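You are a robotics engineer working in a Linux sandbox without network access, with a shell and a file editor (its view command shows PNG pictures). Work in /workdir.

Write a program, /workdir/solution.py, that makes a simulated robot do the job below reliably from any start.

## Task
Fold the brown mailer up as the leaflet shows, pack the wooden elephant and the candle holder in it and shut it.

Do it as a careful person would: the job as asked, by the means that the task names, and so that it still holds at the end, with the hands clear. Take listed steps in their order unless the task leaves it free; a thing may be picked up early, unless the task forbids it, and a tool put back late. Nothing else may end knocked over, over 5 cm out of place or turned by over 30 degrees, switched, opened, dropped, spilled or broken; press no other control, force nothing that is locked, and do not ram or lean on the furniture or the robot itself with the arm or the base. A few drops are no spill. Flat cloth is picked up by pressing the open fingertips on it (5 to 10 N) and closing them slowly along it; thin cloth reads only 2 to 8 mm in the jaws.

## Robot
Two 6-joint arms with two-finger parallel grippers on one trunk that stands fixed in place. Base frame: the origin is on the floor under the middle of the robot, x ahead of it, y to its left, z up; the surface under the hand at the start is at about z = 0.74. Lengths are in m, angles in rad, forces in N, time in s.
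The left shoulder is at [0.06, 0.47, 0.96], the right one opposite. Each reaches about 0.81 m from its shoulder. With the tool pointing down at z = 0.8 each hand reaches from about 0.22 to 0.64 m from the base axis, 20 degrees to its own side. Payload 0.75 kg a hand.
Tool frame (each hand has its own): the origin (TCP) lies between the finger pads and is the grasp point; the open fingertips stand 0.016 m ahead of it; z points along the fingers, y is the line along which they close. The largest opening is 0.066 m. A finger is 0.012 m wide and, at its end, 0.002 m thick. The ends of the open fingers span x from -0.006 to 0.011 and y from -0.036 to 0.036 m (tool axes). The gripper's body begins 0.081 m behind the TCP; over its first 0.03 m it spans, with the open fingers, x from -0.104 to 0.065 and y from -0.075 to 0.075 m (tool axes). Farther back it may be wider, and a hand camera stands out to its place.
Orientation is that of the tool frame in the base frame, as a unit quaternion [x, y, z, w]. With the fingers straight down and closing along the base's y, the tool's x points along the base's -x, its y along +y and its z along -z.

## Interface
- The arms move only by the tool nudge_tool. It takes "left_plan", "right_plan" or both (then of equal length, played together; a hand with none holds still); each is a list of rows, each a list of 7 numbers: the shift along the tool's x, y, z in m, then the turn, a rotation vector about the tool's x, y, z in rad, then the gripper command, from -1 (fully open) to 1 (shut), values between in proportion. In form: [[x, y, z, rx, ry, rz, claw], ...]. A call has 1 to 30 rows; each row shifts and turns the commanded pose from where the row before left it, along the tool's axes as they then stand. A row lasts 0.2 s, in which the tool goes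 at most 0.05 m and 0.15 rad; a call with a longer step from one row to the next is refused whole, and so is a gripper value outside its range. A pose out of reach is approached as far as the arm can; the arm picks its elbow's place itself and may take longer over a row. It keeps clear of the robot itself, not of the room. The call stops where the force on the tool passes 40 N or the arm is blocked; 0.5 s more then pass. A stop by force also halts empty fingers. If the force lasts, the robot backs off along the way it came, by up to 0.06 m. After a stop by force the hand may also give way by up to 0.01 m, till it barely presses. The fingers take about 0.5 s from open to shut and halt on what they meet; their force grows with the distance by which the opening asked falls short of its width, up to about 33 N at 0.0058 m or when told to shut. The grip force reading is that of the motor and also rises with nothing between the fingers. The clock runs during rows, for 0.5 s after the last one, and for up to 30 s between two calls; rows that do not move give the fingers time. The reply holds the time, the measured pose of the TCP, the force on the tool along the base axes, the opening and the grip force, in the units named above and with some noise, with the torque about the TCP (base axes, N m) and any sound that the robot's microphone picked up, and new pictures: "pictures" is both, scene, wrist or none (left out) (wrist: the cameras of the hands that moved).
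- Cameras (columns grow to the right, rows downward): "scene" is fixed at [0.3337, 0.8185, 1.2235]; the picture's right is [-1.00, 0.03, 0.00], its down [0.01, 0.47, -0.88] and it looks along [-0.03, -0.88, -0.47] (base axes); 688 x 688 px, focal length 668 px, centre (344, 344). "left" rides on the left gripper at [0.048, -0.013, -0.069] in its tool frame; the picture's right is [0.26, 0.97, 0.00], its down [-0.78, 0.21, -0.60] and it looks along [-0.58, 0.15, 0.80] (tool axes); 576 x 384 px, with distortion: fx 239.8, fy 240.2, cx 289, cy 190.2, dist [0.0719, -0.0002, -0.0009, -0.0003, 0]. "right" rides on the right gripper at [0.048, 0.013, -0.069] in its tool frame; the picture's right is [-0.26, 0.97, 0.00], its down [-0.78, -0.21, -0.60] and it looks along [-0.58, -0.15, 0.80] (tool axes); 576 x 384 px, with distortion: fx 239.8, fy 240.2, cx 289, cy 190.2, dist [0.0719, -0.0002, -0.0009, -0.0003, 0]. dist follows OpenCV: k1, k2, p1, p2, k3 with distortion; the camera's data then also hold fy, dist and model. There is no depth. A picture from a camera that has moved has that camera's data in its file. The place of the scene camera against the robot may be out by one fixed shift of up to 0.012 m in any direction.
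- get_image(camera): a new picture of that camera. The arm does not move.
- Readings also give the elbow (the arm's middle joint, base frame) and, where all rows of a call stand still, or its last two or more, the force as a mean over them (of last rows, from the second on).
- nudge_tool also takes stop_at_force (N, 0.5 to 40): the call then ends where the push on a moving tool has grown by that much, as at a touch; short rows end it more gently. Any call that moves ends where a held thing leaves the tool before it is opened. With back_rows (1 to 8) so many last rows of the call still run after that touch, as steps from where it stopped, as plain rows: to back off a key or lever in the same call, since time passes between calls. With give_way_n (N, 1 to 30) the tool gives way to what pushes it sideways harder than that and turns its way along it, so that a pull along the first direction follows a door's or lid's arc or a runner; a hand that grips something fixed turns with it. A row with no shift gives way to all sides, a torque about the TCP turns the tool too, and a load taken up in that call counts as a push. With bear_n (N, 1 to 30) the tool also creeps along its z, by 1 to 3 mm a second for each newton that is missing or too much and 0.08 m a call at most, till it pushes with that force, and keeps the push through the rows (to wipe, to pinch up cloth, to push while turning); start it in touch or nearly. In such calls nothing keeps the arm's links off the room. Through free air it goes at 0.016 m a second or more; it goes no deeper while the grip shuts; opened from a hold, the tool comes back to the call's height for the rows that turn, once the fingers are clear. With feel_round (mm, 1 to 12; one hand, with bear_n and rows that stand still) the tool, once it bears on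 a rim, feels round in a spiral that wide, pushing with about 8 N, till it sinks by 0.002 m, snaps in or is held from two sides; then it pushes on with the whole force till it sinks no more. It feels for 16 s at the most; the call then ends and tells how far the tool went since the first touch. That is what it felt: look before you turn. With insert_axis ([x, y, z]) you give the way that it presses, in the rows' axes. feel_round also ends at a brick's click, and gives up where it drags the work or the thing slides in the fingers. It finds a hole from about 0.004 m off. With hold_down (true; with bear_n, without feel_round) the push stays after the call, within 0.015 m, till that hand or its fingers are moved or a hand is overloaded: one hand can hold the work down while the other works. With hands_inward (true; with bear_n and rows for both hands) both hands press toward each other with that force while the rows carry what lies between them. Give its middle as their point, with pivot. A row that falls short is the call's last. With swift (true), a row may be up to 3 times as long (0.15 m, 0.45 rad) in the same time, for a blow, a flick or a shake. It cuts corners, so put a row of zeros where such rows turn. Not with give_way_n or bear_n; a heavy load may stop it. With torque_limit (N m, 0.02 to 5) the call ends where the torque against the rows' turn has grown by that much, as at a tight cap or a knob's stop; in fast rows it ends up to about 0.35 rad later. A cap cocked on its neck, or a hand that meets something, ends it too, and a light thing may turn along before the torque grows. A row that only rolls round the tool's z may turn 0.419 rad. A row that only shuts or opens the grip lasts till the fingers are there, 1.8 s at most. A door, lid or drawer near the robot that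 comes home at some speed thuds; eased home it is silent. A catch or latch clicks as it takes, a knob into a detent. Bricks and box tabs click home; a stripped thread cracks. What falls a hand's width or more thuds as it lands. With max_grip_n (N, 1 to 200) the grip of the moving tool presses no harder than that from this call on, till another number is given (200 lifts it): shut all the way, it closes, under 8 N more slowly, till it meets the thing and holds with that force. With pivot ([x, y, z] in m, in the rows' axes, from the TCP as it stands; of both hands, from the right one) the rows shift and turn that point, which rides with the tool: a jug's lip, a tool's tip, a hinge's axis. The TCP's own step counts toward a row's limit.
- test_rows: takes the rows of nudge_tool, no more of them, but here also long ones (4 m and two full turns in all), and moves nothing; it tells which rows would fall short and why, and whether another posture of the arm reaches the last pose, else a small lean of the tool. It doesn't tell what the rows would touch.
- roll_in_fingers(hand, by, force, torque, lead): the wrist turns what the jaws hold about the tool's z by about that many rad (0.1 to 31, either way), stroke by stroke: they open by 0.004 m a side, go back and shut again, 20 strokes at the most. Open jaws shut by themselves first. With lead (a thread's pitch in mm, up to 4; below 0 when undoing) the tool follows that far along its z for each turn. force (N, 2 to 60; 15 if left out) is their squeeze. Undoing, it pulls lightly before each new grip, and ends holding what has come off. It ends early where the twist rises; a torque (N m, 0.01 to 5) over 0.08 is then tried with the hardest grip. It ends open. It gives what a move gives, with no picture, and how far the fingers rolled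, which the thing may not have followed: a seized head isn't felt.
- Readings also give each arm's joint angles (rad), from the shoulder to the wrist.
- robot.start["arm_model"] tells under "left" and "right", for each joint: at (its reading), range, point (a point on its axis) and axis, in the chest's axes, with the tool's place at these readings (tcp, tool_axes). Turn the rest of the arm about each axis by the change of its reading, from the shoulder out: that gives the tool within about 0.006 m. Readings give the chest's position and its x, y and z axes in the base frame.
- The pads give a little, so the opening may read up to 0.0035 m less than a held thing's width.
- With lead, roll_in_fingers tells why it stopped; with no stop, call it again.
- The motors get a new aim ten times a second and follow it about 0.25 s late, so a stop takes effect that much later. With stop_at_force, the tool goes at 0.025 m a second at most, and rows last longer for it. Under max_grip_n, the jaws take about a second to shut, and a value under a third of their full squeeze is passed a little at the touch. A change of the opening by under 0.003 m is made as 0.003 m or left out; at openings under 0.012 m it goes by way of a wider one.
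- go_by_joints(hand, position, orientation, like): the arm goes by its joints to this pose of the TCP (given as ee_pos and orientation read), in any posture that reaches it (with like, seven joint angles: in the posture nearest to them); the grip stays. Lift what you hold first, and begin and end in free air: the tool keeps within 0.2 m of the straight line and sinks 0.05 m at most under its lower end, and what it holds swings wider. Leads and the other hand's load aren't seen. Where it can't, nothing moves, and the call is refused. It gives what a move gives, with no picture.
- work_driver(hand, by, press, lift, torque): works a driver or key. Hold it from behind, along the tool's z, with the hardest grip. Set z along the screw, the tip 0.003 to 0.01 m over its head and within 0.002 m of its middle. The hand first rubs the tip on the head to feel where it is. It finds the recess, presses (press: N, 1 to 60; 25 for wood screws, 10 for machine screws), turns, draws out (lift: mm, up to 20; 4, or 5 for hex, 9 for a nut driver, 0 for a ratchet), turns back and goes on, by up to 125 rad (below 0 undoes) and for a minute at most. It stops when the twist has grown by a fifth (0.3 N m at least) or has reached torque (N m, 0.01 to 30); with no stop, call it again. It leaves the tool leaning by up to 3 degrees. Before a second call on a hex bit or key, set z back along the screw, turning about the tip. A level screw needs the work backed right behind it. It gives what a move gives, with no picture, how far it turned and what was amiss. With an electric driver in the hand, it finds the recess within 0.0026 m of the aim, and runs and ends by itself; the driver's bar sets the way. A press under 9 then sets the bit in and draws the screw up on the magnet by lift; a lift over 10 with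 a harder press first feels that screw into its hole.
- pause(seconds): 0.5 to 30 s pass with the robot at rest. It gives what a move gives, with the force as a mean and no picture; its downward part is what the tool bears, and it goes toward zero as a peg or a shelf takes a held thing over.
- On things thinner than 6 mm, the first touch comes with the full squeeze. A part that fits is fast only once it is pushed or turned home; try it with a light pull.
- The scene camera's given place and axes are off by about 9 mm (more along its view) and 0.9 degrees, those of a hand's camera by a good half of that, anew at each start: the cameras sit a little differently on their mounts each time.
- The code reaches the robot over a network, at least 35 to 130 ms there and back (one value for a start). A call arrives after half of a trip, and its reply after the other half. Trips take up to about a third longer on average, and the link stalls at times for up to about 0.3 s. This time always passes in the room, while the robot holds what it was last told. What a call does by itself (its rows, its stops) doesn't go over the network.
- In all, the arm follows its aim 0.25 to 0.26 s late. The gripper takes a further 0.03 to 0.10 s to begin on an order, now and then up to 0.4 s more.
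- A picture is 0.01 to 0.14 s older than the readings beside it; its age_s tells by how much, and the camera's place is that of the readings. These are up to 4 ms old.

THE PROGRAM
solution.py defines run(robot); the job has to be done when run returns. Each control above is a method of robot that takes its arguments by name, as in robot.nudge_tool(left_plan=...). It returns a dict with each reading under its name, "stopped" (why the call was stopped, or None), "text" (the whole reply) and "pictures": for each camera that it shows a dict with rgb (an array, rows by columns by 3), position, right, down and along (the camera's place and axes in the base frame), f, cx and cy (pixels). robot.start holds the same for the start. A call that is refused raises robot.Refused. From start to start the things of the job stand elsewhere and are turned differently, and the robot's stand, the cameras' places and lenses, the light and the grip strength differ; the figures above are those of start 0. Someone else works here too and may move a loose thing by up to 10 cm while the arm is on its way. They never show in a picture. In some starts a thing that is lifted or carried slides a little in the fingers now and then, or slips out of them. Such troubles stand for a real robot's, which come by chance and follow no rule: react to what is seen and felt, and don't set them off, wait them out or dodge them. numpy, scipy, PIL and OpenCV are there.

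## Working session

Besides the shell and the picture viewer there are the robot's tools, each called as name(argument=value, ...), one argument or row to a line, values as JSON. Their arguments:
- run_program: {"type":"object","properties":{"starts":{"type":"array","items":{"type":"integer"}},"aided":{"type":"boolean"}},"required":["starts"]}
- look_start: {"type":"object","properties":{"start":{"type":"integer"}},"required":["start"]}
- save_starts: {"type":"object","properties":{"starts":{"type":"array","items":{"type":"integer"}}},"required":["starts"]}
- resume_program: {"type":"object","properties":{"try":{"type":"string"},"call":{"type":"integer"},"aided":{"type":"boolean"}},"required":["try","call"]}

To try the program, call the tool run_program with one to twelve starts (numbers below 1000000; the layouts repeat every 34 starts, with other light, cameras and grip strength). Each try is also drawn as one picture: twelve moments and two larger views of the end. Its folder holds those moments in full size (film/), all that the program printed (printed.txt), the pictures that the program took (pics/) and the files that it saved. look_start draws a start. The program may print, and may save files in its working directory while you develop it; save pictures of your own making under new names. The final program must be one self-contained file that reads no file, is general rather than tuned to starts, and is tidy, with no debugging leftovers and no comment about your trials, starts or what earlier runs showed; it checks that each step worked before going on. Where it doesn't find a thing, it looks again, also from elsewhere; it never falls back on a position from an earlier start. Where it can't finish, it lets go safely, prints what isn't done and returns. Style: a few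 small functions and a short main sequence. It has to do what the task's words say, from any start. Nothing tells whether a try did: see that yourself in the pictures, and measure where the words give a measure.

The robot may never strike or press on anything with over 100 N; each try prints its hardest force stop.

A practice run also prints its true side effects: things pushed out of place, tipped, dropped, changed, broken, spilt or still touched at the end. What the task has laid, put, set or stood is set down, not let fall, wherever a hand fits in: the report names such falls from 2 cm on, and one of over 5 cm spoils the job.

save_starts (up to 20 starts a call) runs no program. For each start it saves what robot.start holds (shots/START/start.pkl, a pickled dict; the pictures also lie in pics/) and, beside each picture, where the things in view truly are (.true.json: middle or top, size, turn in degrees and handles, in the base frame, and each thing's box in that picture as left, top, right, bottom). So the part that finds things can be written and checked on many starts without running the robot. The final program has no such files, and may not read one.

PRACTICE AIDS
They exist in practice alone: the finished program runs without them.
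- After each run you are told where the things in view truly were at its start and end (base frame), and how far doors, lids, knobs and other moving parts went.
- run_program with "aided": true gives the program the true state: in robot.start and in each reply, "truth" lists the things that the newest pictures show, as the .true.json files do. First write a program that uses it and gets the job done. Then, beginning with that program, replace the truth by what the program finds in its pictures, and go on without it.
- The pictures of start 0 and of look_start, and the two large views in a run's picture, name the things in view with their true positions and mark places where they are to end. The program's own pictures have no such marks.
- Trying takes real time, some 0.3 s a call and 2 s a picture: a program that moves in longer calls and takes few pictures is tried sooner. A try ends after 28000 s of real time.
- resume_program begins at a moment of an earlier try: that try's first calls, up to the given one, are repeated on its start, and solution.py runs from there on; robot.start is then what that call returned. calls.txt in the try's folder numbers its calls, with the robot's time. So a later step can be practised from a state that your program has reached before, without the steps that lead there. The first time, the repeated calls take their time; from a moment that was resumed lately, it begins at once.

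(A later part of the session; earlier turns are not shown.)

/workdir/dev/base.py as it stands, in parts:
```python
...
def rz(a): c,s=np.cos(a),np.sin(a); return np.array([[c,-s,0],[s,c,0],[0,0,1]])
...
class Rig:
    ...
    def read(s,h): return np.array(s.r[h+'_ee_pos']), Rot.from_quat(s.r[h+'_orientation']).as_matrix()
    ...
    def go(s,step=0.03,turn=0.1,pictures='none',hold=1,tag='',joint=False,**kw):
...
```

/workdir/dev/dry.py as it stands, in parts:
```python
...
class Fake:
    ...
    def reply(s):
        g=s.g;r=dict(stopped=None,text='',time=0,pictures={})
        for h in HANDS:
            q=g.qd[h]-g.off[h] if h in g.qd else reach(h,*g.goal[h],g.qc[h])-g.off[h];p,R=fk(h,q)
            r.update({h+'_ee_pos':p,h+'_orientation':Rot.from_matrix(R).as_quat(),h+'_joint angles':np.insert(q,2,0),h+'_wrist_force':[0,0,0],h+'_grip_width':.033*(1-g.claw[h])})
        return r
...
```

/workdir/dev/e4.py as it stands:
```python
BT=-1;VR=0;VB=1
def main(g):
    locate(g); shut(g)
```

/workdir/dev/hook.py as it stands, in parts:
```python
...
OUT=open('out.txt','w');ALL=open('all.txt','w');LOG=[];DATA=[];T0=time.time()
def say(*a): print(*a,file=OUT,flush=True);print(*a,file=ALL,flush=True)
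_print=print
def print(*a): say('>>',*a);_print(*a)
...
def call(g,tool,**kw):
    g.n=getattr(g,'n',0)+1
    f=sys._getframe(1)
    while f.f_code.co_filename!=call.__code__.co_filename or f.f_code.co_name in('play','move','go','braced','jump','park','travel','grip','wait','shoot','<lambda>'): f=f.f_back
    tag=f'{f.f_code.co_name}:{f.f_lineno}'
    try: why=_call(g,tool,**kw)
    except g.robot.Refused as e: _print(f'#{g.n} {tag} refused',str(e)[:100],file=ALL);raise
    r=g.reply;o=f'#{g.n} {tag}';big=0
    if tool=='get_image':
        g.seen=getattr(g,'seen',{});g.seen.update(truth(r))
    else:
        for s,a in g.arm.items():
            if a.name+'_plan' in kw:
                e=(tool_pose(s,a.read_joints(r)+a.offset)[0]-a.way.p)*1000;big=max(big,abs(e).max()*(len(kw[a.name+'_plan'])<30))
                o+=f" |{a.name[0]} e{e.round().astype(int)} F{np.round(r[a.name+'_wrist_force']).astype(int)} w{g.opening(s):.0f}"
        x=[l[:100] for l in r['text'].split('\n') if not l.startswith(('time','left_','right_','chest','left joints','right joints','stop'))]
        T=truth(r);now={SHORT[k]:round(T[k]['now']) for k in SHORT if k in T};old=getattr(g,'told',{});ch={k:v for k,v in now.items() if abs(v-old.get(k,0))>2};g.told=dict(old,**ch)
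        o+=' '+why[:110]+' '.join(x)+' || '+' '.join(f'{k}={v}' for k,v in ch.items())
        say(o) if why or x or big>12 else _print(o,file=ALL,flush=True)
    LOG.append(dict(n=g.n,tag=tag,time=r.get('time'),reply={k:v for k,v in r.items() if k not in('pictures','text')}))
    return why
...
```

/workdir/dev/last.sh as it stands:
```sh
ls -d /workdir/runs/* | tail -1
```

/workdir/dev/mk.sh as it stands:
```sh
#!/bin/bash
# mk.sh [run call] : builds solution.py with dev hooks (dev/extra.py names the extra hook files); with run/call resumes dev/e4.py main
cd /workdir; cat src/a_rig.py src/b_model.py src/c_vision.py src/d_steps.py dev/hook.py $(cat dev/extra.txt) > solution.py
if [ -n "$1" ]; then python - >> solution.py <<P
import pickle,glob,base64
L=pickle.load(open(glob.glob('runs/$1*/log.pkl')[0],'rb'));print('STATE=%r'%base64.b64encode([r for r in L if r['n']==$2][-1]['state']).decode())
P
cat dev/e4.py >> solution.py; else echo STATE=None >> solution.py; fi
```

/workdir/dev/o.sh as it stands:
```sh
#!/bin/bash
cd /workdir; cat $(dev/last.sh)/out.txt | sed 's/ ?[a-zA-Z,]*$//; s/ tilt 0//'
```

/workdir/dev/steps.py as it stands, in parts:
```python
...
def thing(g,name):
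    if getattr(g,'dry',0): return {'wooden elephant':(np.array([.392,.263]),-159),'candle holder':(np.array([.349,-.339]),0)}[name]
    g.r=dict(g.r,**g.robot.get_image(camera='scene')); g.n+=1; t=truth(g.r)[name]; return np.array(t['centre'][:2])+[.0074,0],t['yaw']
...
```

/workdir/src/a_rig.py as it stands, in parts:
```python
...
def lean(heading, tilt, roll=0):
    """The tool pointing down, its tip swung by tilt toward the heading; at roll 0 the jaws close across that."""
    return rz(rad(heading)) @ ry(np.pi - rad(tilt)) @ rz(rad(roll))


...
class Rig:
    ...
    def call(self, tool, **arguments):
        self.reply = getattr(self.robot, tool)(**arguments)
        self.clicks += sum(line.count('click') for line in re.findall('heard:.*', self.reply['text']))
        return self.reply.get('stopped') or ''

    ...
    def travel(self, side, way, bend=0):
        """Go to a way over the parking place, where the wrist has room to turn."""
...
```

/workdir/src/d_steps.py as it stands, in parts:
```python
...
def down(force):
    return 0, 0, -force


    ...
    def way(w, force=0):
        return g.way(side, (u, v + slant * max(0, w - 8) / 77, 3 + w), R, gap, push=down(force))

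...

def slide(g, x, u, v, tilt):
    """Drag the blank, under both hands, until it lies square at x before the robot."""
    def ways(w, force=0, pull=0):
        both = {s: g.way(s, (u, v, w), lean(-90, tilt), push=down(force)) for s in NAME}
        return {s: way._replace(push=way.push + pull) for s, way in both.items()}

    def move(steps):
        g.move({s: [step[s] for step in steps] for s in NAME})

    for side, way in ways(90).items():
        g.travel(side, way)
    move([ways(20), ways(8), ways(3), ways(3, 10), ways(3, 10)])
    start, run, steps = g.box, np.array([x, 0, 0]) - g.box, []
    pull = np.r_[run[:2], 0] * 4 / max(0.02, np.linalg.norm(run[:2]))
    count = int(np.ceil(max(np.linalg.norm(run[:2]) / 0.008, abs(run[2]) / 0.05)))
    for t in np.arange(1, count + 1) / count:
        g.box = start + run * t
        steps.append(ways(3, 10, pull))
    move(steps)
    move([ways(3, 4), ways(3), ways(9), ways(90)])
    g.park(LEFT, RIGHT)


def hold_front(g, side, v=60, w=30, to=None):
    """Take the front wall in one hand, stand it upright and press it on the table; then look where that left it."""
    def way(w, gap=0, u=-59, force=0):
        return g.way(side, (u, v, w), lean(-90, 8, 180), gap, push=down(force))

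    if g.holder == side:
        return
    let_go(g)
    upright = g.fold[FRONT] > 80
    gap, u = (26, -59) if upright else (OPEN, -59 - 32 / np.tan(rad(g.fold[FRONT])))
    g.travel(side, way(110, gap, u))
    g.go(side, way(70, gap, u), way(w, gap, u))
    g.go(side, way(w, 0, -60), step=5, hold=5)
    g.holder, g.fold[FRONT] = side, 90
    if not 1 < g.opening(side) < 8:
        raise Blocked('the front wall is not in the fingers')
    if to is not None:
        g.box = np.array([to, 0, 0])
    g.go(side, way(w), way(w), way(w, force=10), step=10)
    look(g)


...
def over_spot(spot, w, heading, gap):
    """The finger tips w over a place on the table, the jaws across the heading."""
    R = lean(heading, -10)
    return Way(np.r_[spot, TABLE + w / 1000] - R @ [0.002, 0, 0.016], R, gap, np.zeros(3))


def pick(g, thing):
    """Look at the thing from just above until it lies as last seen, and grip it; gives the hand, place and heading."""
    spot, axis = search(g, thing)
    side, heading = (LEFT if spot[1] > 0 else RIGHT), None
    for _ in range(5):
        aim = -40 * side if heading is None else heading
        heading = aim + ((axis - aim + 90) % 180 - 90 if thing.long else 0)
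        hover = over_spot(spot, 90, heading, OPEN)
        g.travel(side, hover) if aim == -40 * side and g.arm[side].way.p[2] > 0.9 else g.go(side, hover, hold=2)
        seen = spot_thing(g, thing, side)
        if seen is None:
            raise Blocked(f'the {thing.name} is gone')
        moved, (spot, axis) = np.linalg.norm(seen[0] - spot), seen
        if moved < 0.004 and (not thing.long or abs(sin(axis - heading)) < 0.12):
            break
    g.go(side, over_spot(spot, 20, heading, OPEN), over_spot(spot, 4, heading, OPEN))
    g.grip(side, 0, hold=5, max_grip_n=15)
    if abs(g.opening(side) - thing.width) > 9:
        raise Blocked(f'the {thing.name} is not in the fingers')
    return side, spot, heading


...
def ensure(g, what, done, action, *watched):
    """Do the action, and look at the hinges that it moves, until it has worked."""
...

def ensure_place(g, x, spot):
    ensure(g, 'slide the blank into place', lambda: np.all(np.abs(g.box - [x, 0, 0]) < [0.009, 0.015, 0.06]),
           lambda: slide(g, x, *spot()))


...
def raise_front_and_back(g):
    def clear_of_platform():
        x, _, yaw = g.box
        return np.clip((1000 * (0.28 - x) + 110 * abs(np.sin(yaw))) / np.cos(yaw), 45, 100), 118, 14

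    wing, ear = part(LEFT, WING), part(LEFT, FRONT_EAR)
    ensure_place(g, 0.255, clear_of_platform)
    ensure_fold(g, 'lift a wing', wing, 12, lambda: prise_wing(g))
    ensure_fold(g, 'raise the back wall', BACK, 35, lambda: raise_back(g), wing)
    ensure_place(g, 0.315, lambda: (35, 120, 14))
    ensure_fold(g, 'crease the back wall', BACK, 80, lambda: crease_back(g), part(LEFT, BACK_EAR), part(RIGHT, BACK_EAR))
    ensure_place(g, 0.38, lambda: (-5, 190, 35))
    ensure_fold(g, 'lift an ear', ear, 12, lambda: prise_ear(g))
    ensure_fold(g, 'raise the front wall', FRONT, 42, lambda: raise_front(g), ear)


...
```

```bash
cd /workdir; cat dev/calib.py; cat dev/vis0.py; cat dev/templ.py; ls shots/5; cat shots/5/pics/000_scene.true.json 2>/dev/null | head -c 3000
```

```text
HALF=np.array([(-120,11),(-120,90),(-118.5,92),(-116,120),(-101,144),(-62,144),(-60,146),(-60,154.3),(-57,161),(-53,220.5),(53,220.5),(57,161),(60,154.3),(60,146),(62,144),(101,144),(116,120),(118.5,92),(122.5,86),(128.5,100),(141,114),(156,126),(170,133),(210,133),(228,82),(234.6,82),(236,77),(266,77),(281.5,72.5),(288,62),(290,52),(290,0)])/1000
def samples(half=HALF,gap=0.005):
    P=[];N=[]
    for s in(1,-1):
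        h=half*[1,s]
        for i,(a,b) in enumerate(zip(h[:-1],h[1:])):
            L=np.linalg.norm(b-a)
            if L<0.012: continue
            d=(b-a)/L
            for t in np.arange(0.003,L-0.002,gap): P.append(a+d*t);N.append(np.array([-d[1],d[0]])*s)
    return np.c_[P,np.zeros(len(P))],np.c_[N,np.zeros(len(P))]
def project(cam,C,Rc,X):
    x=(X-C)@Rc; z=np.maximum(x[:,2],1e-3); a,b=x[:,0]/z,x[:,1]/z
    if 'dist' in cam:
        k1,k2,p1,p2,k3=cam['dist']; r=np.minimum(a*a+b*b,9); g=1+k1*r+k2*r*r+k3*r**3
        a,b=a*g+2*p1*a*b+p2*(r+2*a*a),b*g+p1*(r+2*b*b)+2*p2*a*b
    return np.c_[cam['cx']-.5+cam['f']*a,cam['cy']-.5+cam.get('fy',cam['f'])*b]
def campose(cam): return np.array(cam['position']),Rot.from_matrix(np.column_stack([cam['right'],cam['down'],cam['along']])).as_matrix()
def fit_flat(cam,box,C0,R0,wide=1.):
    rgb=cam['rgb'].astype('f'); L=np.log(rgb[...,2]+rgb[...,1]*.3+10); dark=cv2.morphologyEx((rgb.max(2)<0.42*np.percentile(rgb.max(2),70)).astype('u1'),cv2.MORPH_OPEN,np.ones((7,7)))
    bad=cv2.dilate(dark,np.ones((9,9)))
    P,N=samples(); P=P@rz(box[2]).T+[box[0],box[1],0.743]; N=N@rz(box[2]).T
    P[:,2]-=0.003*(((C0-P)*N).sum(1)>0)
    pose=lambda x:(C0+x[:3],rotv(x[3:])@R0)
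    G=cv2.GaussianBlur(L,(0,0),3);gx=cv2.Sobel(G,-1,1,0)/8*(1-bad);gy=cv2.Sobel(G,-1,0,1)/8*(1-bad)
    def score(x):
        C,R=pose(x);a=project(cam,C,R,P);n=project(cam,C,R,P+N*.001)-a;n/=np.linalg.norm(n,axis=1)[:,None]+1e-9
        v=map_coordinates(gx,a.T[::-1],order=0)*n[:,0]+map_coordinates(gy,a.T[::-1],order=0)*n[:,1];return np.clip(v,-.03,.03).sum()
    rng=np.random.default_rng(0);x=np.zeros(6);best=score(x)
    for sc in[1]*int(1200*wide)+[.4]*400+[.15]*200:
        y=x*(sc<1)+rng.normal(size=6)*sc*wide*np.array([.005,.005,.005,.035,.035,.025]);v=score(y)
        if v>best:x,best=y,v
    for W,sig in((10,1.5),(6,1.2),(4,1),(3,.8),(2.5,.8)):
        G=cv2.GaussianBlur(L,(0,0),sig)
        C,R=pose(x);a=project(cam,C,R,P);t=project(cam,C,R,P+np.cross(UP,N)*.001)-a;n=np.c_[t[:,1],-t[:,0]];n/=np.linalg.norm(n,axis=1)[:,None]+1e-9
        n*=np.sign(((project(cam,C,R,P+N*.001)-a)*n).sum(1))[:,None]
        ts=np.arange(-W-1,W+1.01,.25);S=a[:,None]+ts[None,:,None]*n[:,None];co=[S[...,1],S[...,0]]
        v=map_coordinates(G,co,order=1,mode='nearest');d=v[:,8:]-v[:,:-8];k=d.argmax(1)
        ok=(map_coordinates(bad,co,order=0,cval=1).max(1)==0)&(d.max(1)>.06)&(k>0)&(k<d.shape[1]-1)&(((P-C)@R)[:,2]>.03)
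        e=a+ts[k+4][:,None]*n
        f=lambda x:np.r_[((project(cam,*pose(x),P[ok])-e[ok])*n[ok]).sum(1),x[:3]/.03,x[3:]/.2]
        r=least_squares(f,x,loss='cauchy',f_scale=max(.4,W/6),x_scale=[.001]*3+[.005]*3);x=r.x
    cov=np.linalg.inv(r.jac.T@r.jac+np.eye(6))+np.diag([.0006]*3+[.002]*3)**2
    return pose(x),ok.sum(),np.median(np.abs(r.fun[:-6])),np.linalg.cholesky(np.linalg.inv(cov)).T
def camera_pose(h,q,off,mount,eye):
    p,R=fk(h,q+off); return p+R@(eye[0]+mount[:3]),R@rotv(mount[3:])@eye[1]
def solve_cal(g,views,box0):
    def f(x):
        o=[]
        for h,q,eye,(C,R),W,box in views:
            k=3+12*HANDS.index(h); Cm,Rm=camera_pose(h,q,x[k:k+6],x[k+6:k+12],eye)
            T=rz(x[2]-box[2]); Cw=T@(C-[box[0],box[1],0])+[x[0],x[1],0]
            o.append(W@np.r_[Cm-Cw,logr(Rm@(T@R).T)])
        return np.r_[np.ravel(o),(x[:3]-box0)/[.03,.03,.1],x[3:]/np.tile([.025,.015,.015,.04,.04,.04,.004,.004,.004,.007,.007,.007],2)]
    r=least_squares(f,np.r_[box0,np.zeros(24)],loss='soft_l1',f_scale=2); x=r.x
    g.box=x[:3].copy()
    for i,h in enumerate(HANDS): g.off[h]=x[3+12*i:9+12*i]; g.mount[h]=x[9+12*i:15+12*i]
    return np.sqrt((r.fun[:-27].reshape(-1,6)**2).mean(1))
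def calibrate(g):
    m=truth(g.r)['brown mailer']; g.box=np.array([*m['centre'][:2],rad(m['yaw']+90)]); box0=g.box.copy(); c=np.r_[g.box[:2],TABLE]
    g.park={h:(np.array([0.28,0.36*SIDE[h],1.0]),lean(-SIDE[h]*30,0)) for h in HANDS}
    g.go(**g.park,pictures='scene'); views=[]
    for h in HANDS:
        s=SIDE[h]
        for (dx,dy,z,az,tilt,roll) in [(0,.1,.18,0,-20,0),(0,.1,.12,-60,-15,0),(-.03,.16,.10,-90,30,0),(-.0,.14,.12,-90,35,70),(0.05,.12,.12,-90,30,-70),(0.08,.10,.15,-120,0,0),(0.0,.0,.10,-60,10,0)]:
            r=g.go(**{h:(c+[dx,dy*s,z],lean(az*s,tilt,roll*s))},pictures='wrist',hold=2,tag='cal'); cam=r['pictures'][h]
            p,R=g.read(h); C0,R0=campose(cam); eye=(R.T@(C0-p),R.T@R0)
            P,n,med,W=fit_flat(cam,g.box,*camera_pose(h,g.q(h),g.off[h],g.mount[h],eye))
            if n>60 and med<.5: views.append((h,g.q(h),eye,P,W,g.box.copy()))
        g.go(**{h:g.park[h]})
    say('cal',solve_cal(g,views,box0).round(1),g.box,box0,*[(np.degrees(g.off[h]).round(1),(g.mount[h]*1000).round(1)) for h in HANDS])
    for h in HANDS: g.goal[h]=g.pose(h)
    g.mark('cal')
import sys;sys.path.insert(0,'/workdir/dev')
from core import *
import json,glob
from scipy.ndimage import map_coordinates
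from scipy.optimize import least_squares
HALF=np.array([(-120,11),(-120,90),(-118.5,92),(-116,120),(-101,144),(-62,144),(-60,146),(-60,154.3),(-57,161),(-53,220.5),(53,220.5),(57,161),(60,154.3),(60,146),(62,144),(101,144),(116,120),(118.5,92),(122,86),(128,101),(140,115),(155,127),(170,133),(210,133),(228,82),(234.6,82),(236,77),(266,77),(281,71),(288,62),(290,52),(290,0)])/1000
def samples(half=HALF,gap=0.005):
    P=[];N=[];I=[]
    for s in(1,-1):
        h=half*[1,s]
        for i,(a,b) in enumerate(zip(h[:-1],h[1:])):
            L=np.linalg.norm(b-a)
            if L<0.012: continue
            d=(b-a)/L
            for t in np.arange(0.003,L-0.002,gap): P.append(a+d*t);N.append(np.array([-d[1],d[0]])*s);I.append(i)
    return np.c_[P,np.zeros(len(P))],np.c_[N,np.zeros(len(P))],np.array(I)
def project(cam,C,Rc,X):
    x=(X-C)@Rc; z=np.maximum(x[:,2],1e-3); a,b=x[:,0]/z,x[:,1]/z
    if 'dist' in cam:
        k1,k2,p1,p2,k3=cam['dist']; r=np.minimum(a*a+b*b,9); g=1+k1*r+k2*r*r+k3*r**3
        a,b=a*g+2*p1*a*b+p2*(r+2*a*a),b*g+p1*(r+2*b*b)+2*p2*a*b
    return np.c_[cam['cx']-.5+cam['f']*a,cam['cy']-.5+cam.get('fy',cam['f'])*b]
def campose(cam): return np.array(cam['position']),Rot.from_matrix(np.column_stack([cam['right'],cam['down'],cam['along']])).as_matrix()
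def fit(cam,c,yaw,draw=None,start=None):
    rgb=cam['rgb'].astype('f'); L=np.log(rgb[...,2]+rgb[...,1]*.3+10); dark=cv2.morphologyEx((rgb.max(2)<0.42*np.percentile(rgb.max(2),70)).astype('u1'),cv2.MORPH_OPEN,np.ones((7,7)))
    bad=cv2.dilate(dark,np.ones((9,9)))
    P,N,I=samples(); P=P@rz(yaw).T+[c[0],c[1],0.743]; N=N@rz(yaw).T
    C0,R0=campose(cam); P[:,2]-=0.003*(((C0-P)*N).sum(1)>0)
    pose=lambda x:(C0+x[:3],Rot.from_rotvec(x[3:]).as_matrix()@R0)
    # coarse: shift search
    G=cv2.GaussianBlur(L,(0,0),3);gx=cv2.Sobel(G,-1,1,0)/8*(1-bad);gy=cv2.Sobel(G,-1,0,1)/8*(1-bad)
    def score(x):
        C,R=pose(x);a=project(cam,C,R,P);n=project(cam,C,R,P+N*.001)-a;n/=np.linalg.norm(n,axis=1)[:,None]+1e-9
        v=map_coordinates(gx,a.T[::-1],order=0)*n[:,0]+map_coordinates(gy,a.T[::-1],order=0)*n[:,1];return np.clip(v,-.03,.03).sum()
    rng=np.random.default_rng(0);x=np.zeros(6) if start is None else start;best=score(x)
    for sc in[1]*1200+[.4]*400+[.15]*200:
        y=x*(sc<1)+rng.normal(size=6)*sc*[.005,.005,.005,.035,.035,.025];v=score(y)
        if v>best:x,best=y,v
    for W,sig in((10,1.5),(6,1.2),(4,1),(3,.8),(2.5,.8)):
        G=cv2.GaussianBlur(L,(0,0),sig)
        C,R=pose(x);a=project(cam,C,R,P);t=project(cam,C,R,P+np.cross(UP,N)*.001)-a;n=np.c_[t[:,1],-t[:,0]];n/=np.linalg.norm(n,axis=1)[:,None]+1e-9
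        n*=np.sign(((project(cam,C,R,P+N*.001)-a)*n).sum(1))[:,None]
        ts=np.arange(-W-1,W+1.01,.25);S=a[:,None]+ts[None,:,None]*n[:,None];co=[S[...,1],S[...,0]]
        v=map_coordinates(G,co,order=1,mode='nearest');d=v[:,8:]-v[:,:-8];k=d.argmax(1)
        ok=(map_coordinates(bad,co,order=0,cval=1).max(1)==0)&(d.max(1)>.06)&(k>0)&(k<d.shape[1]-1)&(((P-C)@R)[:,2]>.03)
        e=a+ts[k+4][:,None]*n
        f=lambda x:np.r_[((project(cam,*pose(x),P[ok])-e[ok])*n[ok]).sum(1),x[:3]/.03,x[3:]/.2]
        r=least_squares(f,x,loss='cauchy',f_scale=max(.4,W/6),x_scale=[.001]*3+[.005]*3);x=r.x
    if draw is not None:
        im=cv2.resize(cam['rgb'][...,::-1],None,fx=2,fy=2)
        for p,o in zip(project(cam,*pose(x),P),ok): cv2.circle(im,tuple(np.clip(p*2+.5,-9,3000).round().astype(int)),1,(0,255,0) if o else (0,0,255),-1)
        draw.append(im)
    # residual in mm along N
    C,R=pose(x);a=project(cam,C,R,P);sc=((project(cam,C,R,P+N*.001)-a)*n).sum(1)
    return pose(x),ok.sum(),np.median(np.abs(r.fun[:-6])),(I[ok],(((e-a)*n).sum(1)/sc)[ok],sc[ok])
def loadrun(d):
    log=pickle.load(open(d+'/log.pkl','rb'));F={}
    for f in glob.glob(d+'/pics/*.json'):
        if f.endswith('true.json'):continue
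        j=json.load(open(f));F.setdefault(f.split('_')[-1][:-5],[]).append((f,j))
    for k in F:F[k].sort()
    used={k:1 for k in F}
    for r in log:
        for k,c in r['pictures'].items():
            c['file']=F[k][used[k]][0][:-5]+'.png';used[k]+=1;c['rgb']=cv2.imread(c['file'])[...,::-1].copy()
    return log
if __name__=='__main__':
    from geo import boxframe
    out={};res=[]
    for d in sys.argv[1:]:
        log=loadrun(d);T={t['name']:t for r in log for t in r['truth']};c,yaw=boxframe(T);dr=[]
        for r in log:
            for h in HANDS:
                if h not in r['pictures']:continue
                cam=r['pictures'][h];(C,R),n,m,rs=fit(cam,c,yaw,dr);C0,R0=campose(cam);dR=R@R0.T
                p=np.array(r[h+'_ee_pos']);pt=C+dR@(p-C0);Rt=Rot.from_quat(r[h+'_orientation']).as_matrix()
                if d==sys.argv[1]:print(r['n'],h[0],n,'%.2f'%m,'dp',((pt-p)*1000).round(1),'dr',np.degrees(Rot.from_matrix(dR).as_rotvec()).round(1),'tool',(Rt.T@(pt-p)*1000).round(1),np.degrees(Rt.T@Rot.from_matrix(dR).as_rotvec()).round(1))
                out.setdefault((d,h),[]).append(dict(n=r['n'],q=np.delete(r[h+'_joint angles'],2),p=p,R=Rt,C0=C0,R0=R0,C=C,Rc=R,cnt=n,med=m,cmd=r['cmd'][h],F=r[h+'_wrist_force'],M=r[h+'_ft_torque']))
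                if m<.35:res.append(np.c_[rs])
    pickle.dump(out,open('/workdir/dev/cal.pkl','wb'))
    res=np.vstack(res);res=res[res[:,2]>.5]
    print([(int(i),round(float(np.median(res[res[:,0]==i,1])),1)) for i in np.unique(res[:,0])])
    cv2.imwrite('pics/a.png',cv2.resize(np.vstack([np.hstack(dr[0:2]),np.hstack(dr[13:15])]),None,fx=.7,fy=.7,interpolation=cv2.INTER_AREA))
import sys;sys.path.insert(0,'dev')
from geo import *
res=0.0004
def rect(s):
    T=truth(s);c,a=boxframe(T);P=pickle.load(open(f'shots/{s}/start.pkl','rb'))['pictures']['scene']
    U,V=np.meshgrid(np.arange(0.31,-0.14,-res),np.arange(0.25,-0.25,-res),indexing='ij')
    X=c[0]+U*np.cos(a)-V*np.sin(a);Y=c[1]+U*np.sin(a)+V*np.cos(a)
    W=np.stack([X,Y,0*X+0.7425],-1)-P['position'];z=W@P['along']
    return cv2.remap(P['rgb'],(P['cx']-.5+P['f']*(W@P['right'])/z).astype('f'),(P['cy']-.5+P['f']*(W@P['down'])/z).astype('f'),cv2.INTER_CUBIC)[...,::-1].copy()
a=rect(14)
# align on the creases: fit an affine map by mirror symmetry and known hinge lines
g=cv2.cvtColor(a,cv2.COLOR_BGR2GRAY).astype('f');hp=cv2.GaussianBlur(g,(0,0),3)-cv2.GaussianBlur(g,(0,0),9)
px=lambda u,v:((0.25-v)/res,(0.31-u)/res)
L=[((-.059,-.085),(-.059,.085)),((.059,-.085),(.059,.085)),((.12,-.075),(.12,.075)),((.2346,-.07),(.2346,.07))]
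for s in(1,-1):L+=[((.065,s*.09),(.115,s*.09)),((-.065,s*.09),(-.11,s*.09)),((-.055,s*.0933),(.055,s*.0933)),((.13,s*.082),(.225,s*.082)),((-.05,s*.1577),(.05,s*.1577))]
pts=np.vstack([np.linspace(px(*p),px(*q),40) for p,q in L]);c0=np.array(px(0.06,0))
from scipy.optimize import minimize
from scipy.ndimage import map_coordinates as mc
def H(x):
    return np.array([[1+x[2]/300,x[3]/300,x[0]],[x[4]/300,1+x[5]/300,x[1]],[x[6]/9e4,x[7]/9e4,1]])
def f(x):
    q=np.c_[pts-c0,np.ones(len(pts))]@H(x).T;q=q[:,:2]/q[:,2:]+c0;return mc(hp,q.T[::-1],order=1).mean()
b=min(((f([i,j,0,0,0,0,0,0]),i,j) for i in range(-60,61,2) for j in range(-60,61,2)))
r=minimize(f,[b[1],b[2],0,0,0,0,0,0],method='Powell');print(r.x,r.fun)
Tm=np.array([[1,0,c0[0]],[0,1,c0[1]],[0,0,1]])
a=cv2.warpPerspective(a,Tm@H(r.x)@np.linalg.inv(Tm),a.shape[1::-1],flags=cv2.WARP_INVERSE_MAP|cv2.INTER_CUBIC)
cv2.imwrite('pics/templ.png',a)
half=[(-.1205,0.0),(-.1205,.09),(-.1205,.115),(-.1,.146),(-.062,.146),(-.062,.093),(-.059,.093),(-.059,.154),(-.055,.161),(-.055,.221),(.055,.221),(.055,.161),(.059,.154),(.062,.146),(.1,.146),(.12,.115),(.12,.09)]
for u in np.arange(-.12,.31,.02): cv2.putText(a,'%d'%round(u*1000),(2,int(px(u,0)[1])+4),0,.4,(0,0,255))
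for v in np.arange(-.24,.25,.02): cv2.putText(a,'%d'%round(v*1000),(int(px(0,v)[0])-10,12),0,.4,(0,0,255))
for u in np.arange(-.13,.31,.01):
    for v in np.arange(-.24,.25,.01): 
        x,y=np.round(px(u,v)).astype(int);a[y,x]=(255,0,0)
        if round(u*100)%2==0 and round(v*100)%2==0: a[y-1:y+2,x-1:x+2]=(255,0,0)
cv2.imwrite('pics/a.png',a)
pics
start.pkl
{"time_s": 0.0, "things": [{"name": "brown mailer", "centre": [0.315, -0.041, 0.741], "size": [0.186, 0.118, 0.003], "yaw": -87.0, "tilt": 0, "foot_top_z": [0.74, 0.743], "box": [208, 329, 340, 471]}, {"name": "wooden elephant", "centre": [0.385, 0.263, 0.748], "size": [0.086, 0.052, 0.017], "yaw": -159.0, "tilt": 0, "foot_top_z": [0.74, 0.757], "box": [202, 198, 259, 238]}, {"name": "brown mailer inside", "top": [0.319, -0.04, 0.743], "size": [0.142, 0.091], "yaw": -87.0}, {"name": "candle holder", "centre": [0.342, -0.339, 0.75], "size": [0.053, 0.053, 0.02], "yaw": -90.0, "tilt": 0, "foot_top_z": [0.74, 0.76], "box": [367, 550, 406, 590]}, {"name": "brown mailer right inner wall", "centre": [0.325, -0.231, 0.741], "handles": [[0.326, -0.254, 0.741]], "moves": "turns", "axis": [-1.0, -0.05, 0.0], "pivot": [0.323, -0.201, 0.741], "now": 0.0, "shut_open": [90.0, 0.0], "box": [294, 482, 357, 545]}, {"name": "brown mailer right wall top", "centre": [0.323, -0.198, 0.741], "moves": "turns", "axis": [-1.0, -0.05, 0.0], "pivot": [0.323, -0.195, 0.741], "now": 0.0, "shut_open": [90.0, 0.0], "box": [292, 478, 343, 510]}, {"name": "brown mailer right back ear", "centre": [0.409, -0.152, 0.741], "handles": [[0.406, -0.173, 0.741]], "moves": "turns", "axis": [-1.0, -0.05, 0.0], "pivot": [0.409, -0.126, 0.741], "now": 0.0, "shut_open": [90.0, 0.0], "box": [341, 410, 378, 451]}, {"name": "brown mailer right outer wall", "centre":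 [0.321, -0.164, 0.741], "moves": "turns", "axis": [-1.0, -0.05, 0.0], "pivot": [0.32, -0.134, 0.741], "now": -0.0, "shut_open": [90.0, 0.0], "box": [270, 431, 354, 508]}, {"name": "brown mailer right lid wing", "centre": [0.498, -0.136, 0.741], "handles": [[0.512, -0.156, 0.741]], "moves": "turns", "axis": [-1.0, -0.05, 0.0], "pivot": [0.494, -0.113, 0.741], "now": 0.0, "shut_open": [90.0, 0.0], "box": [373, 370, 440, 411]}, {"name": "brown mailer right front ear", "centre": [0.233, -0.161, 0.741], "handles": [[0.238, -0.182, 0.741]], "moves": "turns", "axis": [-1.0, -0.05, 0.0], "pivot": [0.229, -0.135, 0.741], "now": -0.0, "shut_open": [90.0, 0.0], "box": [233, 470, 284, 517]}, {"name": "brown mailer left outer wall", "centre": [0.308, 0.083, 0.741], "moves": "turns", "axis": [1.0, 0.05, 0.0], "pivot": [0.31, 0.053, 0.741], "now": -0.0, "shut_open": [90.0, 0.0], "box": [189, 297, 277, 366]}, {"name": "brown mailer left wall top", "centre": [0.306, 0.117, 0.741], "moves": "turns", "axis": [1.0, 0.05, 0.0], "pivot": [0.306, 0.114, 0.741], "now": 0.0, "shut_open": [90.0, 0.0], "box": [190, 295, 256, 333]}, {"name": "brown mailer left front ear", "centre": [0.22, 0.071, 0.741], "handles": [[0.223, 0.092, 0.741]], "moves": "turns", "axis": [1.0, 0.05, 0.0], "pivot": [0.22, 0.044, 0.741], "now": -0.0, "shut_open": [90.0, 0.0], "box": [167, 341, 208, 387]}, {"name": "brown mailer left inner wall", "centre": [0.304, 0.15, 0.741], "handles": [[0.303, 0.173, 0.741]], "moves": "turns", "axis": [1.0, 0.05, 0.0], "pivot": [0.306, 0.12, 0.741],
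```

```bash
cd /workdir; python - <<'E'
import json,glob,numpy as np
for n in range(34):
    T={t['name']:t for f in glob.glob(f'shots/{n}/pics/*.true.json') for t in json.load(open(f))['things']}
    m=T['brown mailer'];print(n,m['centre'][:2],round(m['yaw']+90),[ (k[:6],T[k]['centre'][:2],T[k].get('yaw')) for k in T if not k.startswith('brown')])
E
sed -n 1,40p dev/check.py
```

```text
0 [0.241, -0.037] 4 [('wooden', [0.362, 0.354], 130.0), ('candle', [0.346, -0.295], -88.0)]
1 [0.308, -0.029] -35 [('wooden', [0.349, 0.325], -15.0), ('candle', [0.335, -0.319], -91.0)]
2 [0.241, 0.026] 18 [('wooden', [0.297, 0.448], 67.0), ('candle', [0.331, -0.235], -82.0)]
3 [0.317, -0.011] 25 [('wooden', [0.37, 0.319], -83.0), ('candle', [0.359, -0.317], -75.0)]
4 [0.252, 0.057] 35 [('wooden', [0.3, 0.363], 56.0), ('candle', [0.284, -0.232], -73.0)]
5 [0.315, -0.041] 3 [('wooden', [0.385, 0.263], -159.0), ('candle', [0.342, -0.339], -90.0)]
6 [0.271, 0.011] -27 [('wooden', [0.288, 0.389], -160.0), ('candle', [0.321, -0.273], -97.0)]
7 [0.304, -0.154] -18 [('wooden', [0.356, 0.292], 174.0), ('candle', [0.336, -0.397], -98.0)]
8 [0.256, 0.086] 23 [('wooden', [0.306, 0.4], 175.0), ('candle', [0.328, -0.244], -83.0)]
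9 [0.262, 0.006] 36 [('wooden', [0.35, 0.362], 122.0), ('candle', [0.324, -0.265], -71.0)]
10 [0.342, -0.065] 22 [('wooden', [0.454, 0.29], 40.0), ('candle', [0.398, -0.348], -94.0)]
11 [0.303, -0.074] -21 [('wooden', [0.358, 0.246], -144.0), ('candle', [0.381, -0.321], -85.0)]
12 [0.309, 0.073] 18 [('wooden', [0.295, 0.397], 111.0), ('candle', [0.306, -0.282], -96.0)]
13 [0.288, 0.063] 34 [('wooden', [0.381, 0.389], 78.0), ('candle', [0.349, -0.239], -123.0)]
14 [0.319, -0.108] 8 [('wooden', [0.407, 0.196], -47.0), ('candle', [0.444, -0.32], -113.0)]
15 [0.286, -0.051] -15 [('wooden', [0.388, 0.267], 119.0), ('candle', [0.39, -0.335], -58.0)]
16 [0.282, -0.049] -24 [('wooden', [0.343, 0.301], 178.0), ('candle', [0.338, -0.33], -110.0)]
17 [0.295, -0.094] 25 [('wooden', [0.29, 0.241], 107.0), ('candle', [0.289, -0.348], -86.0)]
18 [0.304, 0.103] 23 [('wooden', [0.355, 0.383], -163.0), ('candle', [0.335, -0.284], -98.0)]
19 [0.267, -0.023] -35 [('wooden', [0.352, 0.285], -19.0), ('candle', [0.338, -0.356], -96.0)]
20 [0.318, -0.1] -21 [('wooden', [0.352, 0.316], 164.0), ('candle', [0.377, -0.335], -93.0)]
21 [0.339, -0.061] 23 [('wooden', [0.398, 0.263], -174.0), ('candle', [0.431, -0.339], -94.0)]
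22 [0.294, 0.028] 5 [('wooden', [0.352, 0.386], 142.0), ('candle', [0.401, -0.245], -121.0)]
23 [0.252, 0.005] 12 [('wooden', [0.316, 0.352], 28.0), ('candle', [0.31, -0.289], -109.0)]
24 [0.272, -0.015] -28 [('wooden', [0.354, 0.262], -31.0), ('candle', [0.3, -0.294], -110.0)]
25 [0.366, 0.056] 35 [('wooden', [0.399, 0.365], -127.0), ('candle', [0.383, -0.206], -73.0)]
26 [0.315, 0.005] -19 [('wooden', [0.349, 0.396], -98.0), ('candle', [0.384, -0.21], -93.0)]
27 [0.302, 0.108] 27 [('wooden', [0.341, 0.414], 55.0), ('candle', [0.293, -0.225], -61.0)]
28 [0.322, 0.067] 18 [('wooden', [0.344, 0.346], -146.0), ('candle', [0.373, -0.289], -112.0)]
29 [0.323, -0.083] 38 [('wooden', [0.359, 0.281], -96.0), ('candle', [0.365, -0.317], -106.0)]
30 [0.252, 0.003] 1 [('wooden', [0.347, 0.401], 133.0), ('candle', [0.298, -0.265], -75.0)]
31 [0.309, 0.039] 16 [('wooden', [0.398, 0.346], -159.0), ('candle', [0.346, -0.274], -100.0)]
32 [0.311, -0.021] -16 [('wooden', [0.354, 0.294], 11.0), ('candle', [0.355, -0.293], -60.0)]
33 [0.295, 0.107] -29 [('wooden', [0.325, 0.387], -67.0), ('candle', [0.323, -0.242], -67.0)]
from scipy.spatial import cKDTree
def boxpts(x0,x1,y0,y1,z0,z1,d=7):
    a=[np.linspace(l,h,max(2,int((h-l)/d)+1)) for l,h in((x0,x1),(y0,y1),(z0,z1))];P=np.stack(np.meshgrid(*a,indexing='ij'),-1).reshape(-1,3)
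    return P[(np.isclose(P,[x0,y0,z0])|np.isclose(P,[x1,y1,z1])).any(1)]
def fingerpts():
    S=np.array([(16,-4,9,0,2),(-34,-21,15,4,22),(-54,-28,29,6,27),(-81,-22,30,8,27)]);P=[]
    for z in np.r_[np.arange(16,-30,-3),np.arange(-30,-82,-5)]:
        x0,x1,y0,y1=[np.interp(-z,-S[:,0],S[:,i]) for i in(1,2,3,4)];P.append(boxpts(x0,x1,y0,y1,z,z,4))
    P=np.unique(np.vstack(P),axis=0);return P
FING=fingerpts()
PARTS={'rail':boxpts(-22,30,-77,77,-108,-81),'bigcam':boxpts(-115,-62,-22,22,-150,-100),'neck':boxpts(-62,-30,-10,10,-140,-115),'wrist':boxpts(-40,20,-30,30,-200,-108)}
def handpts(h,q,claw,f=None):
    p,R,pts,ax=fk(h,q,True);o=33*(1-claw)/2;s=-SIDE[h]
    L=dict(PARTS,cam=boxpts(40,68,13*s-14,13*s+14,-95,-66));F=np.vstack([FING+[0,o,0],(FING+[0,o,0])*[1,-1,1]])
    L['tip']=F[F[:,2]>4];L['finger']=F[F[:,2]<=4]
    W={k:p*1000+v@R.T for k,v in L.items()}
    e,w=pts[2]*1000,pts[4]*1000;d=unit(w-e);a=unit(np.cross(d,UP));b=np.cross(d,a)
    W['arm']=np.array([e+(w-e)*t+30*(a*np.cos(c)+b*np.sin(c)) for t in np.linspace(0,1.05,25) for c in np.arange(0,6.2,.6)])
    return W
def paneldist(P,poly):
    poly=np.array(poly,float);a=poly;b=np.roll(poly,-1,0);d=b-a;r=P[:,None,:2]-a
    t=np.clip((r*d).sum(2)/((d*d).sum(1)+1e-9),0,1);e=np.linalg.norm(r-t[...,None]*d,axis=2).min(1)
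    cr=((a[:,1]>P[:,1:2])!=(b[:,1]>P[:,1:2]))&(P[:,0:1]<a[:,0]+d[:,0]*(P[:,1:2]-a[:,1])/(d[:,1]+1e-9));e[cr.sum(1)%2==1]=0
    return np.hypot(e,np.maximum(abs(P[:,2])-1.5,0))
def draw(W,T,box,tag):
    ims=[]
    for M in(np.array([[0,-1,0],[-1,0,0]]),np.array([[0,-1,0],[0,0,-1]]),np.array([[1,0,0],[0,0,-1]])):
        im=np.full((330,400,3),255,np.uint8);o=np.array([200,165 if M[1,0] else 300]);px=lambda P:(P@M.T*.75+o).astype(np.int32)
        for h,c in(('left',(0,0,200)),('right',(200,0,0))):
            P=px((np.vstack(list(W[h].values()))-[box[0]*1000,box[1]*1000,740])@rz(box[2]));P=P[(P>=0).all(1)&(P<[400,330]).all(1)];im[P[:,1],P[:,0]]=c
        for k,(R,t) in T.items(): cv2.polylines(im,[px(np.c_[PANELS[k][3],np.zeros(len(PANELS[k][3]))]@R.T+t)],True,(0,110,0),1)
        x=175-box[0]*1000;cv2.polylines(im,[px(np.array([(x-200,300,90),(x,300,90),(x,-300,90),(x,-300,50),(x-200,-300,50)]))],False,(90,90,90))
        ims.append(im)
    im=np.hstack(ims);cv2.putText(im,tag,(3,14),0,.5,(0,0,0));return im
prev={};shots=[];want=sys.argv[1:];last={}
for n,(tag,paths,box,fold) in enumerate(f.frames):
    m=max(map(len,paths.values()));worst={}
    key=tag.split()[0] if tag else ''
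    for i in sorted(set([*range(0,m,2),m-1])):
        fo=fold[min(len(fold)-1,int(round((i+1)/m*len(fold)-1)))] if isinstance(fold,list) else {k:prev.get(k,0)+(fold[k]-prev.get(k,0))*(i+1)/m for k in fold}
```

View /workdir/shots/4/pics/000_scene.png

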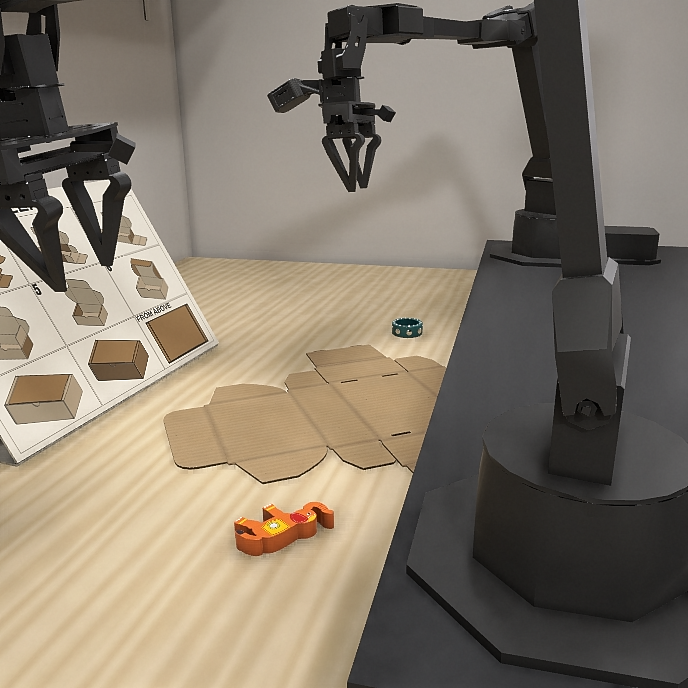

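```bash
cd /workdir; python - <<'E'
import re
p='src/d_steps.py';s=open(p).read()
s=s.replace('''def slide(g, x, u, v, tilt):
    """Drag the blank, under both hands, until it lies square at x before the robot."""
    def ways(w, force=0, pull=0):
        both = {s: g.way(s, (u, v, w), lean(-90, tilt), push=down(force)) for s in NAME}
''','''def slide(g, x, u_left, u_right, v, tilt):
    """Drag the blank, under both hands, until it lies square at x before the robot."""
    def ways(w, force=0, pull=0):
        both = {s: g.way(s, (u, v, w), rz(-s * g.box[2]) @ lean(-90, tilt), push=down(force))
                for s, u in zip(NAME, (u_left, u_right))}
''')
s=s.replace('''def hold_front(g, side''','''def slide_flat(g, x):
    """Slide the flat blank by spots that are clear of the robot's platform and within reach, as far as they stay so."""
    def u_at(side, ahead):
        return (1000 * (ahead - g.box[0]) + 118 * side * np.sin(g.box[2])) / np.cos(g.box[2])

    us = [min(np.clip(u_at(side, 0.3), 40, 100), u_at(side, 0.41)) for side in NAME]
    slide(g, max(x, 0.275 - min(us) / 1000), *us, 118, 14)


def hold_front(g, side''')
s=s.replace('''def ensure_place(g, x, spot):
    ensure(g, 'slide the blank into place', lambda: np.all(np.abs(g.box - [x, 0, 0]) < [0.009, 0.015, 0.06]),
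           lambda: slide(g, x, *spot()))''','''def ensure_place(g, x, how, *spots):
    ensure(g, 'slide the blank into place', lambda: np.all(np.abs(g.box - [x, 0, 0]) < [0.009, 0.015, 0.06]),
           lambda: how(g, x, *spots))''')
s=s.replace('''    def clear_of_platform():
        x, _, yaw = g.box
        return np.clip((1000 * (0.28 - x) + 110 * abs(np.sin(yaw))) / np.cos(yaw), 45, 100), 118, 14

''','')
s=s.replace("ensure_place(g, 0.255, clear_of_platform)","ensure_place(g, 0.255, slide_flat)")
s=s.replace("ensure_place(g, 0.315, lambda: (35, 120, 14))","ensure_place(g, 0.315, slide, 35, 35, 120, 14)")
s=s.replace("ensure_place(g, 0.38, lambda: (-5, 190, 35))","ensure_place(g, 0.38, slide, -5, -5, 190, 35)")
s=s.replace('''    side, heading = (LEFT if spot[1] > 0 else RIGHT), None
    for _ in range(5):
        aim = -40 * side if heading is None else heading
        heading = aim + ((axis - aim + 90) % 180 - 90 if thing.long else 0)
        hover = over_spot(spot, 90, heading, OPEN)
        g.travel(side, hover) if aim == -40 * side and g.arm[side].way.p[2] > 0.9 else g.go(side, hover, hold=2)
        seen''','''    side = LEFT if spot[1] > 0 else RIGHT
    heading = along(-40 * side)
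    g.travel(side, over_spot(spot, 90, heading, OPEN))
    for _ in range(5):
        heading = along(heading)
        g.go(side, over_spot(spot, 90, heading, OPEN), hold=2)
        seen''')
s=s.replace('''gives the hand, place and heading."""
''','''gives the hand, place and heading."""
    def along(near):
        return near + thing.long * ((axis - near + 90) % 180 - 90)

''')
open(p,'w').write(s)
E
time python dev/dry2.py start $(seq 0 33)
```

```text
real	0m21.561s
user	0m21.270s
sys	0m0.245s
```

```bash
cd /workdir; dev/mk.sh; python -c "import ast;ast.parse(open('solution.py').read())"
```

```text
(no output)
```

run_program(
  starts=[4],
  aided=true,
)

```text
start 4: the program crashed; ended at 6 s after 6 calls; force stops 0; side effects: none; picture: runs/067_start4/film.png
truly, at the start (base frame, m): brown mailer middle [0.252, 0.057, 0.741], turned -55.0 degrees; wooden elephant middle [0.3, 0.363, 0.748], turned 56.0 degrees; brown mailer inside top [0.255, 0.059, 0.743], turned -55.0 degrees; candle holder middle [0.284, -0.232, 0.75], turned -73.0 degrees; brown mailer right wall top middle [0.341, -0.073, 0.741], turned to 0.0 degrees (shut 90.0, open 0.0); brown mailer right inner wall middle [0.36, -0.1, 0.741], turned to 0.0 degrees (shut 90.0, open 0.0); brown mailer right outer wall middle [0.322, -0.045, 0.741], turned to -0.0 degrees (shut 90.0, open 0.0); brown mailer right front ear middle [0.245, -0.089, 0.741], turned to -0.0 degrees (shut 90.0, open 0.0); brown mailer right back ear middle [0.39, 0.012, 0.741], turned to 0.0 degrees (shut 90.0, open 0.0); brown mailer tuck flap middle [0.467, 0.206, 0.741], turned to -0.0 degrees (shut 90.0, open 0.0); brown mailer left lid wing middle [0.339, 0.244, 0.741], turned to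 0.0 degrees (shut 90.0, open 0.0); brown mailer front wall middle [0.178, 0.006, 0.741], turned to 0.0 degrees (shut 90.0, open 0.0); brown mailer back wall middle [0.325, 0.108, 0.741], turned to -0.0 degrees (shut 90.0, open 0.0); brown mailer right lid wing middle [0.458, 0.072, 0.741], turned to 0.0 degrees (shut 90.0, open 0.0); brown mailer lid middle [0.398, 0.158, 0.741], turned to -0.0 degrees (shut 90.0, open 0.0); brown mailer left back ear middle [0.258, 0.203, 0.741], turned to 0.0 degrees (shut 90.0, open 0.0)
truly, at the end (base frame, m): brown mailer middle [0.252, 0.057, 0.741], turned -55.0 degrees; wooden elephant middle [0.3, 0.363, 0.748], turned 56.0 degrees; brown mailer inside top [0.255, 0.059, 0.743], turned -55.0 degrees; candle holder middle [0.284, -0.232, 0.75], turned -73.0 degrees; brown mailer back wall middle [0.325, 0.108, 0.741], turned to -0.0 degrees (shut 90.0, open 0.0); brown mailer right back ear middle [0.39, 0.012, 0.741], turned to 0.0 degrees (shut 90.0, open 0.0); brown mailer lid middle [0.398, 0.158, 0.741], turned to -0.0 degrees (shut 90.0, open 0.0); brown mailer right outer wall middle [0.322, -0.045, 0.741], turned to -0.0 degrees (shut 90.0, open 0.0); brown mailer left back ear middle [0.258, 0.203, 0.741], turned to 0.0 degrees (shut 90.0, open 0.0); brown mailer right lid wing middle [0.458, 0.072, 0.741], turned to 0.0 degrees (shut 90.0, open 0.0); brown mailer left outer wall middle [0.181, 0.159, 0.741], turned to -0.0 degrees (shut 90.0, open 0.0); brown mailer right wall top middle [0.341, -0.073, 0.741], turned to 0.0 degrees (shut 90.0, open 0.0); brown mailer front wall middle [0.178, 0.006, 0.741], turned to 0.0 degrees (shut 90.0, open 0.0); brown mailer left lid wing middle [0.339, 0.244, 0.741],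 turned to 0.0 degrees (shut 90.0, open 0.0); brown mailer right front ear middle [0.245, -0.089, 0.741], turned to -0.0 degrees (shut 90.0, open 0.0); brown mailer left wall top middle [0.162, 0.187, 0.741], turned to 0.0 degrees (shut 90.0, open 0.0)
truly, parts that move: brown mailer right wall top turns from 90 (shut) to 0 (open) degrees: 0 at the start, 0 to 0 on the way, 0 at the end; brown mailer right inner wall turns from 90 (shut) to 0 (open) degrees: 0 at the start, 0 to 0 on the way, 0 at the end; brown mailer right outer wall turns from 90 (shut) to 0 (open) degrees: -0 at the start, -0 to -0 on the way, -0 at the end; brown mailer right front ear turns from 90 (shut) to 0 (open) degrees: -0 at the start, -0 to -0 on the way, -0 at the end; brown mailer right back ear turns from 90 (shut) to 0 (open) degrees: 0 at the start, 0 to 0 on the way, 0 at the end; brown mailer tuck flap turns from 90 (shut) to 0 (open) degrees: -0 at the start, -0 to -0 on the way, -0 at the end; brown mailer left lid wing turns from 90 (shut) to 0 (open) degrees: 0 at the start, 0 to 0 on the way, 0 at the end; brown mailer front wall turns from 90 (shut) to 0 (open) degrees: 0 at the start, 0 to 0 on the way, 0 at the end
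Traceback (most recent call last):
  File "solution.py", line 1022, in run
    else: _run(robot)
          ~~~~^^^^^^^
  File "solution.py", line 959, in run
    stage(g)
    ~~~~~^^^
  File "solution.py", line 1071, in survey
    T=truth(g.reply);g.box=true_box(T,g.fold);box0=g.box.copy();g.seen={};shots=survey_shots(g);V=[]
                                                                                ~~~~~~~~~~~~^^^
  File "solution.py", line 458, in survey_shots
    shots.append(shoot(g, side))
                 ~~~~~^^^^^^^^^
  File "solution.py", line 425, in shoot
    return Shot(g, side)
  File "solution.py", line 412, in __init__
    p, R = arm.read_pose(g.reply)
           ~~~~~~~~~~~~~^^^^^^^^^
  File "solution.py", line 177, in read_pose
    return np.array(reply[self.name + '_ee_pos']), Rotation.from_quat(reply[self.name + '_orientation']).as_matrix()
                    ~~~~~^^^^^^^^^^^^^^^^^^^^^^^
KeyError: 'left_ee_pos'

During handling of the above exception, another exception occurred:

Traceback (most recent call last):
  File "solution.py", line 1024, in run
    import traceback; say(repr(e),[f.name+':'+str(f.lineno) for f in traceback.extract_tb(e.__traceback__)])
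                      ~~~^^^^^^^^^^^^^^^^^^^^^^^^^^^^^^^^^^^^^^^^^^^^^^^^^^^^^^^^^^^^^^^^^^^^^^^^^^^^^^^^^^^
  File "solution.py", line 969, in say
    def say(*a): print(*a,file=OUT,flush=True);print(*a,file=ALL,flush=True)
                 ~~~~~^^^^^^^^^^^^^^^^^^^^^^^^
TypeError: print() got an unexpected keyword argument 'file'
```

```bash
cd /workdir; dev/o.sh | cut -c1-220
```

```text
(no output)
```

```bash
cd /workdir; python - <<'E'
p='src/a_rig.py';s=open(p).read()
s=s.replace('''        self.reply = getattr(self.robot, tool)(**arguments)
        self.clicks += sum(line.count('click') for line in re.findall('heard:.*', self.reply['text']))
        return self.reply.get('stopped') or \'\'''','''        reply = getattr(self.robot, tool)(**arguments)
        self.reply = {**self.reply, **reply}
        self.clicks += sum(line.count('click') for line in re.findall('heard:.*', reply['text']))
        return reply.get('stopped') or \'\'''')
open(p,'w').write(s)
p='dev/hook.py';s=open(p).read()
s=s.replace("def say(*a): print(*a,file=OUT,flush=True);print(*a,file=ALL,flush=True)","def say(*a): _print(*a,file=OUT,flush=True);_print(*a,file=ALL,flush=True)")
s=s.replace("    g.n=getattr(g,'n',0)+1\n","    g.n=getattr(g,'n',0)+1;g.reply={k:v for k,v in g.reply.items() if k!='truth'}\n")
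open(p,'w').write(s)
E
dev/mk.sh
```

```text
(no output)
```

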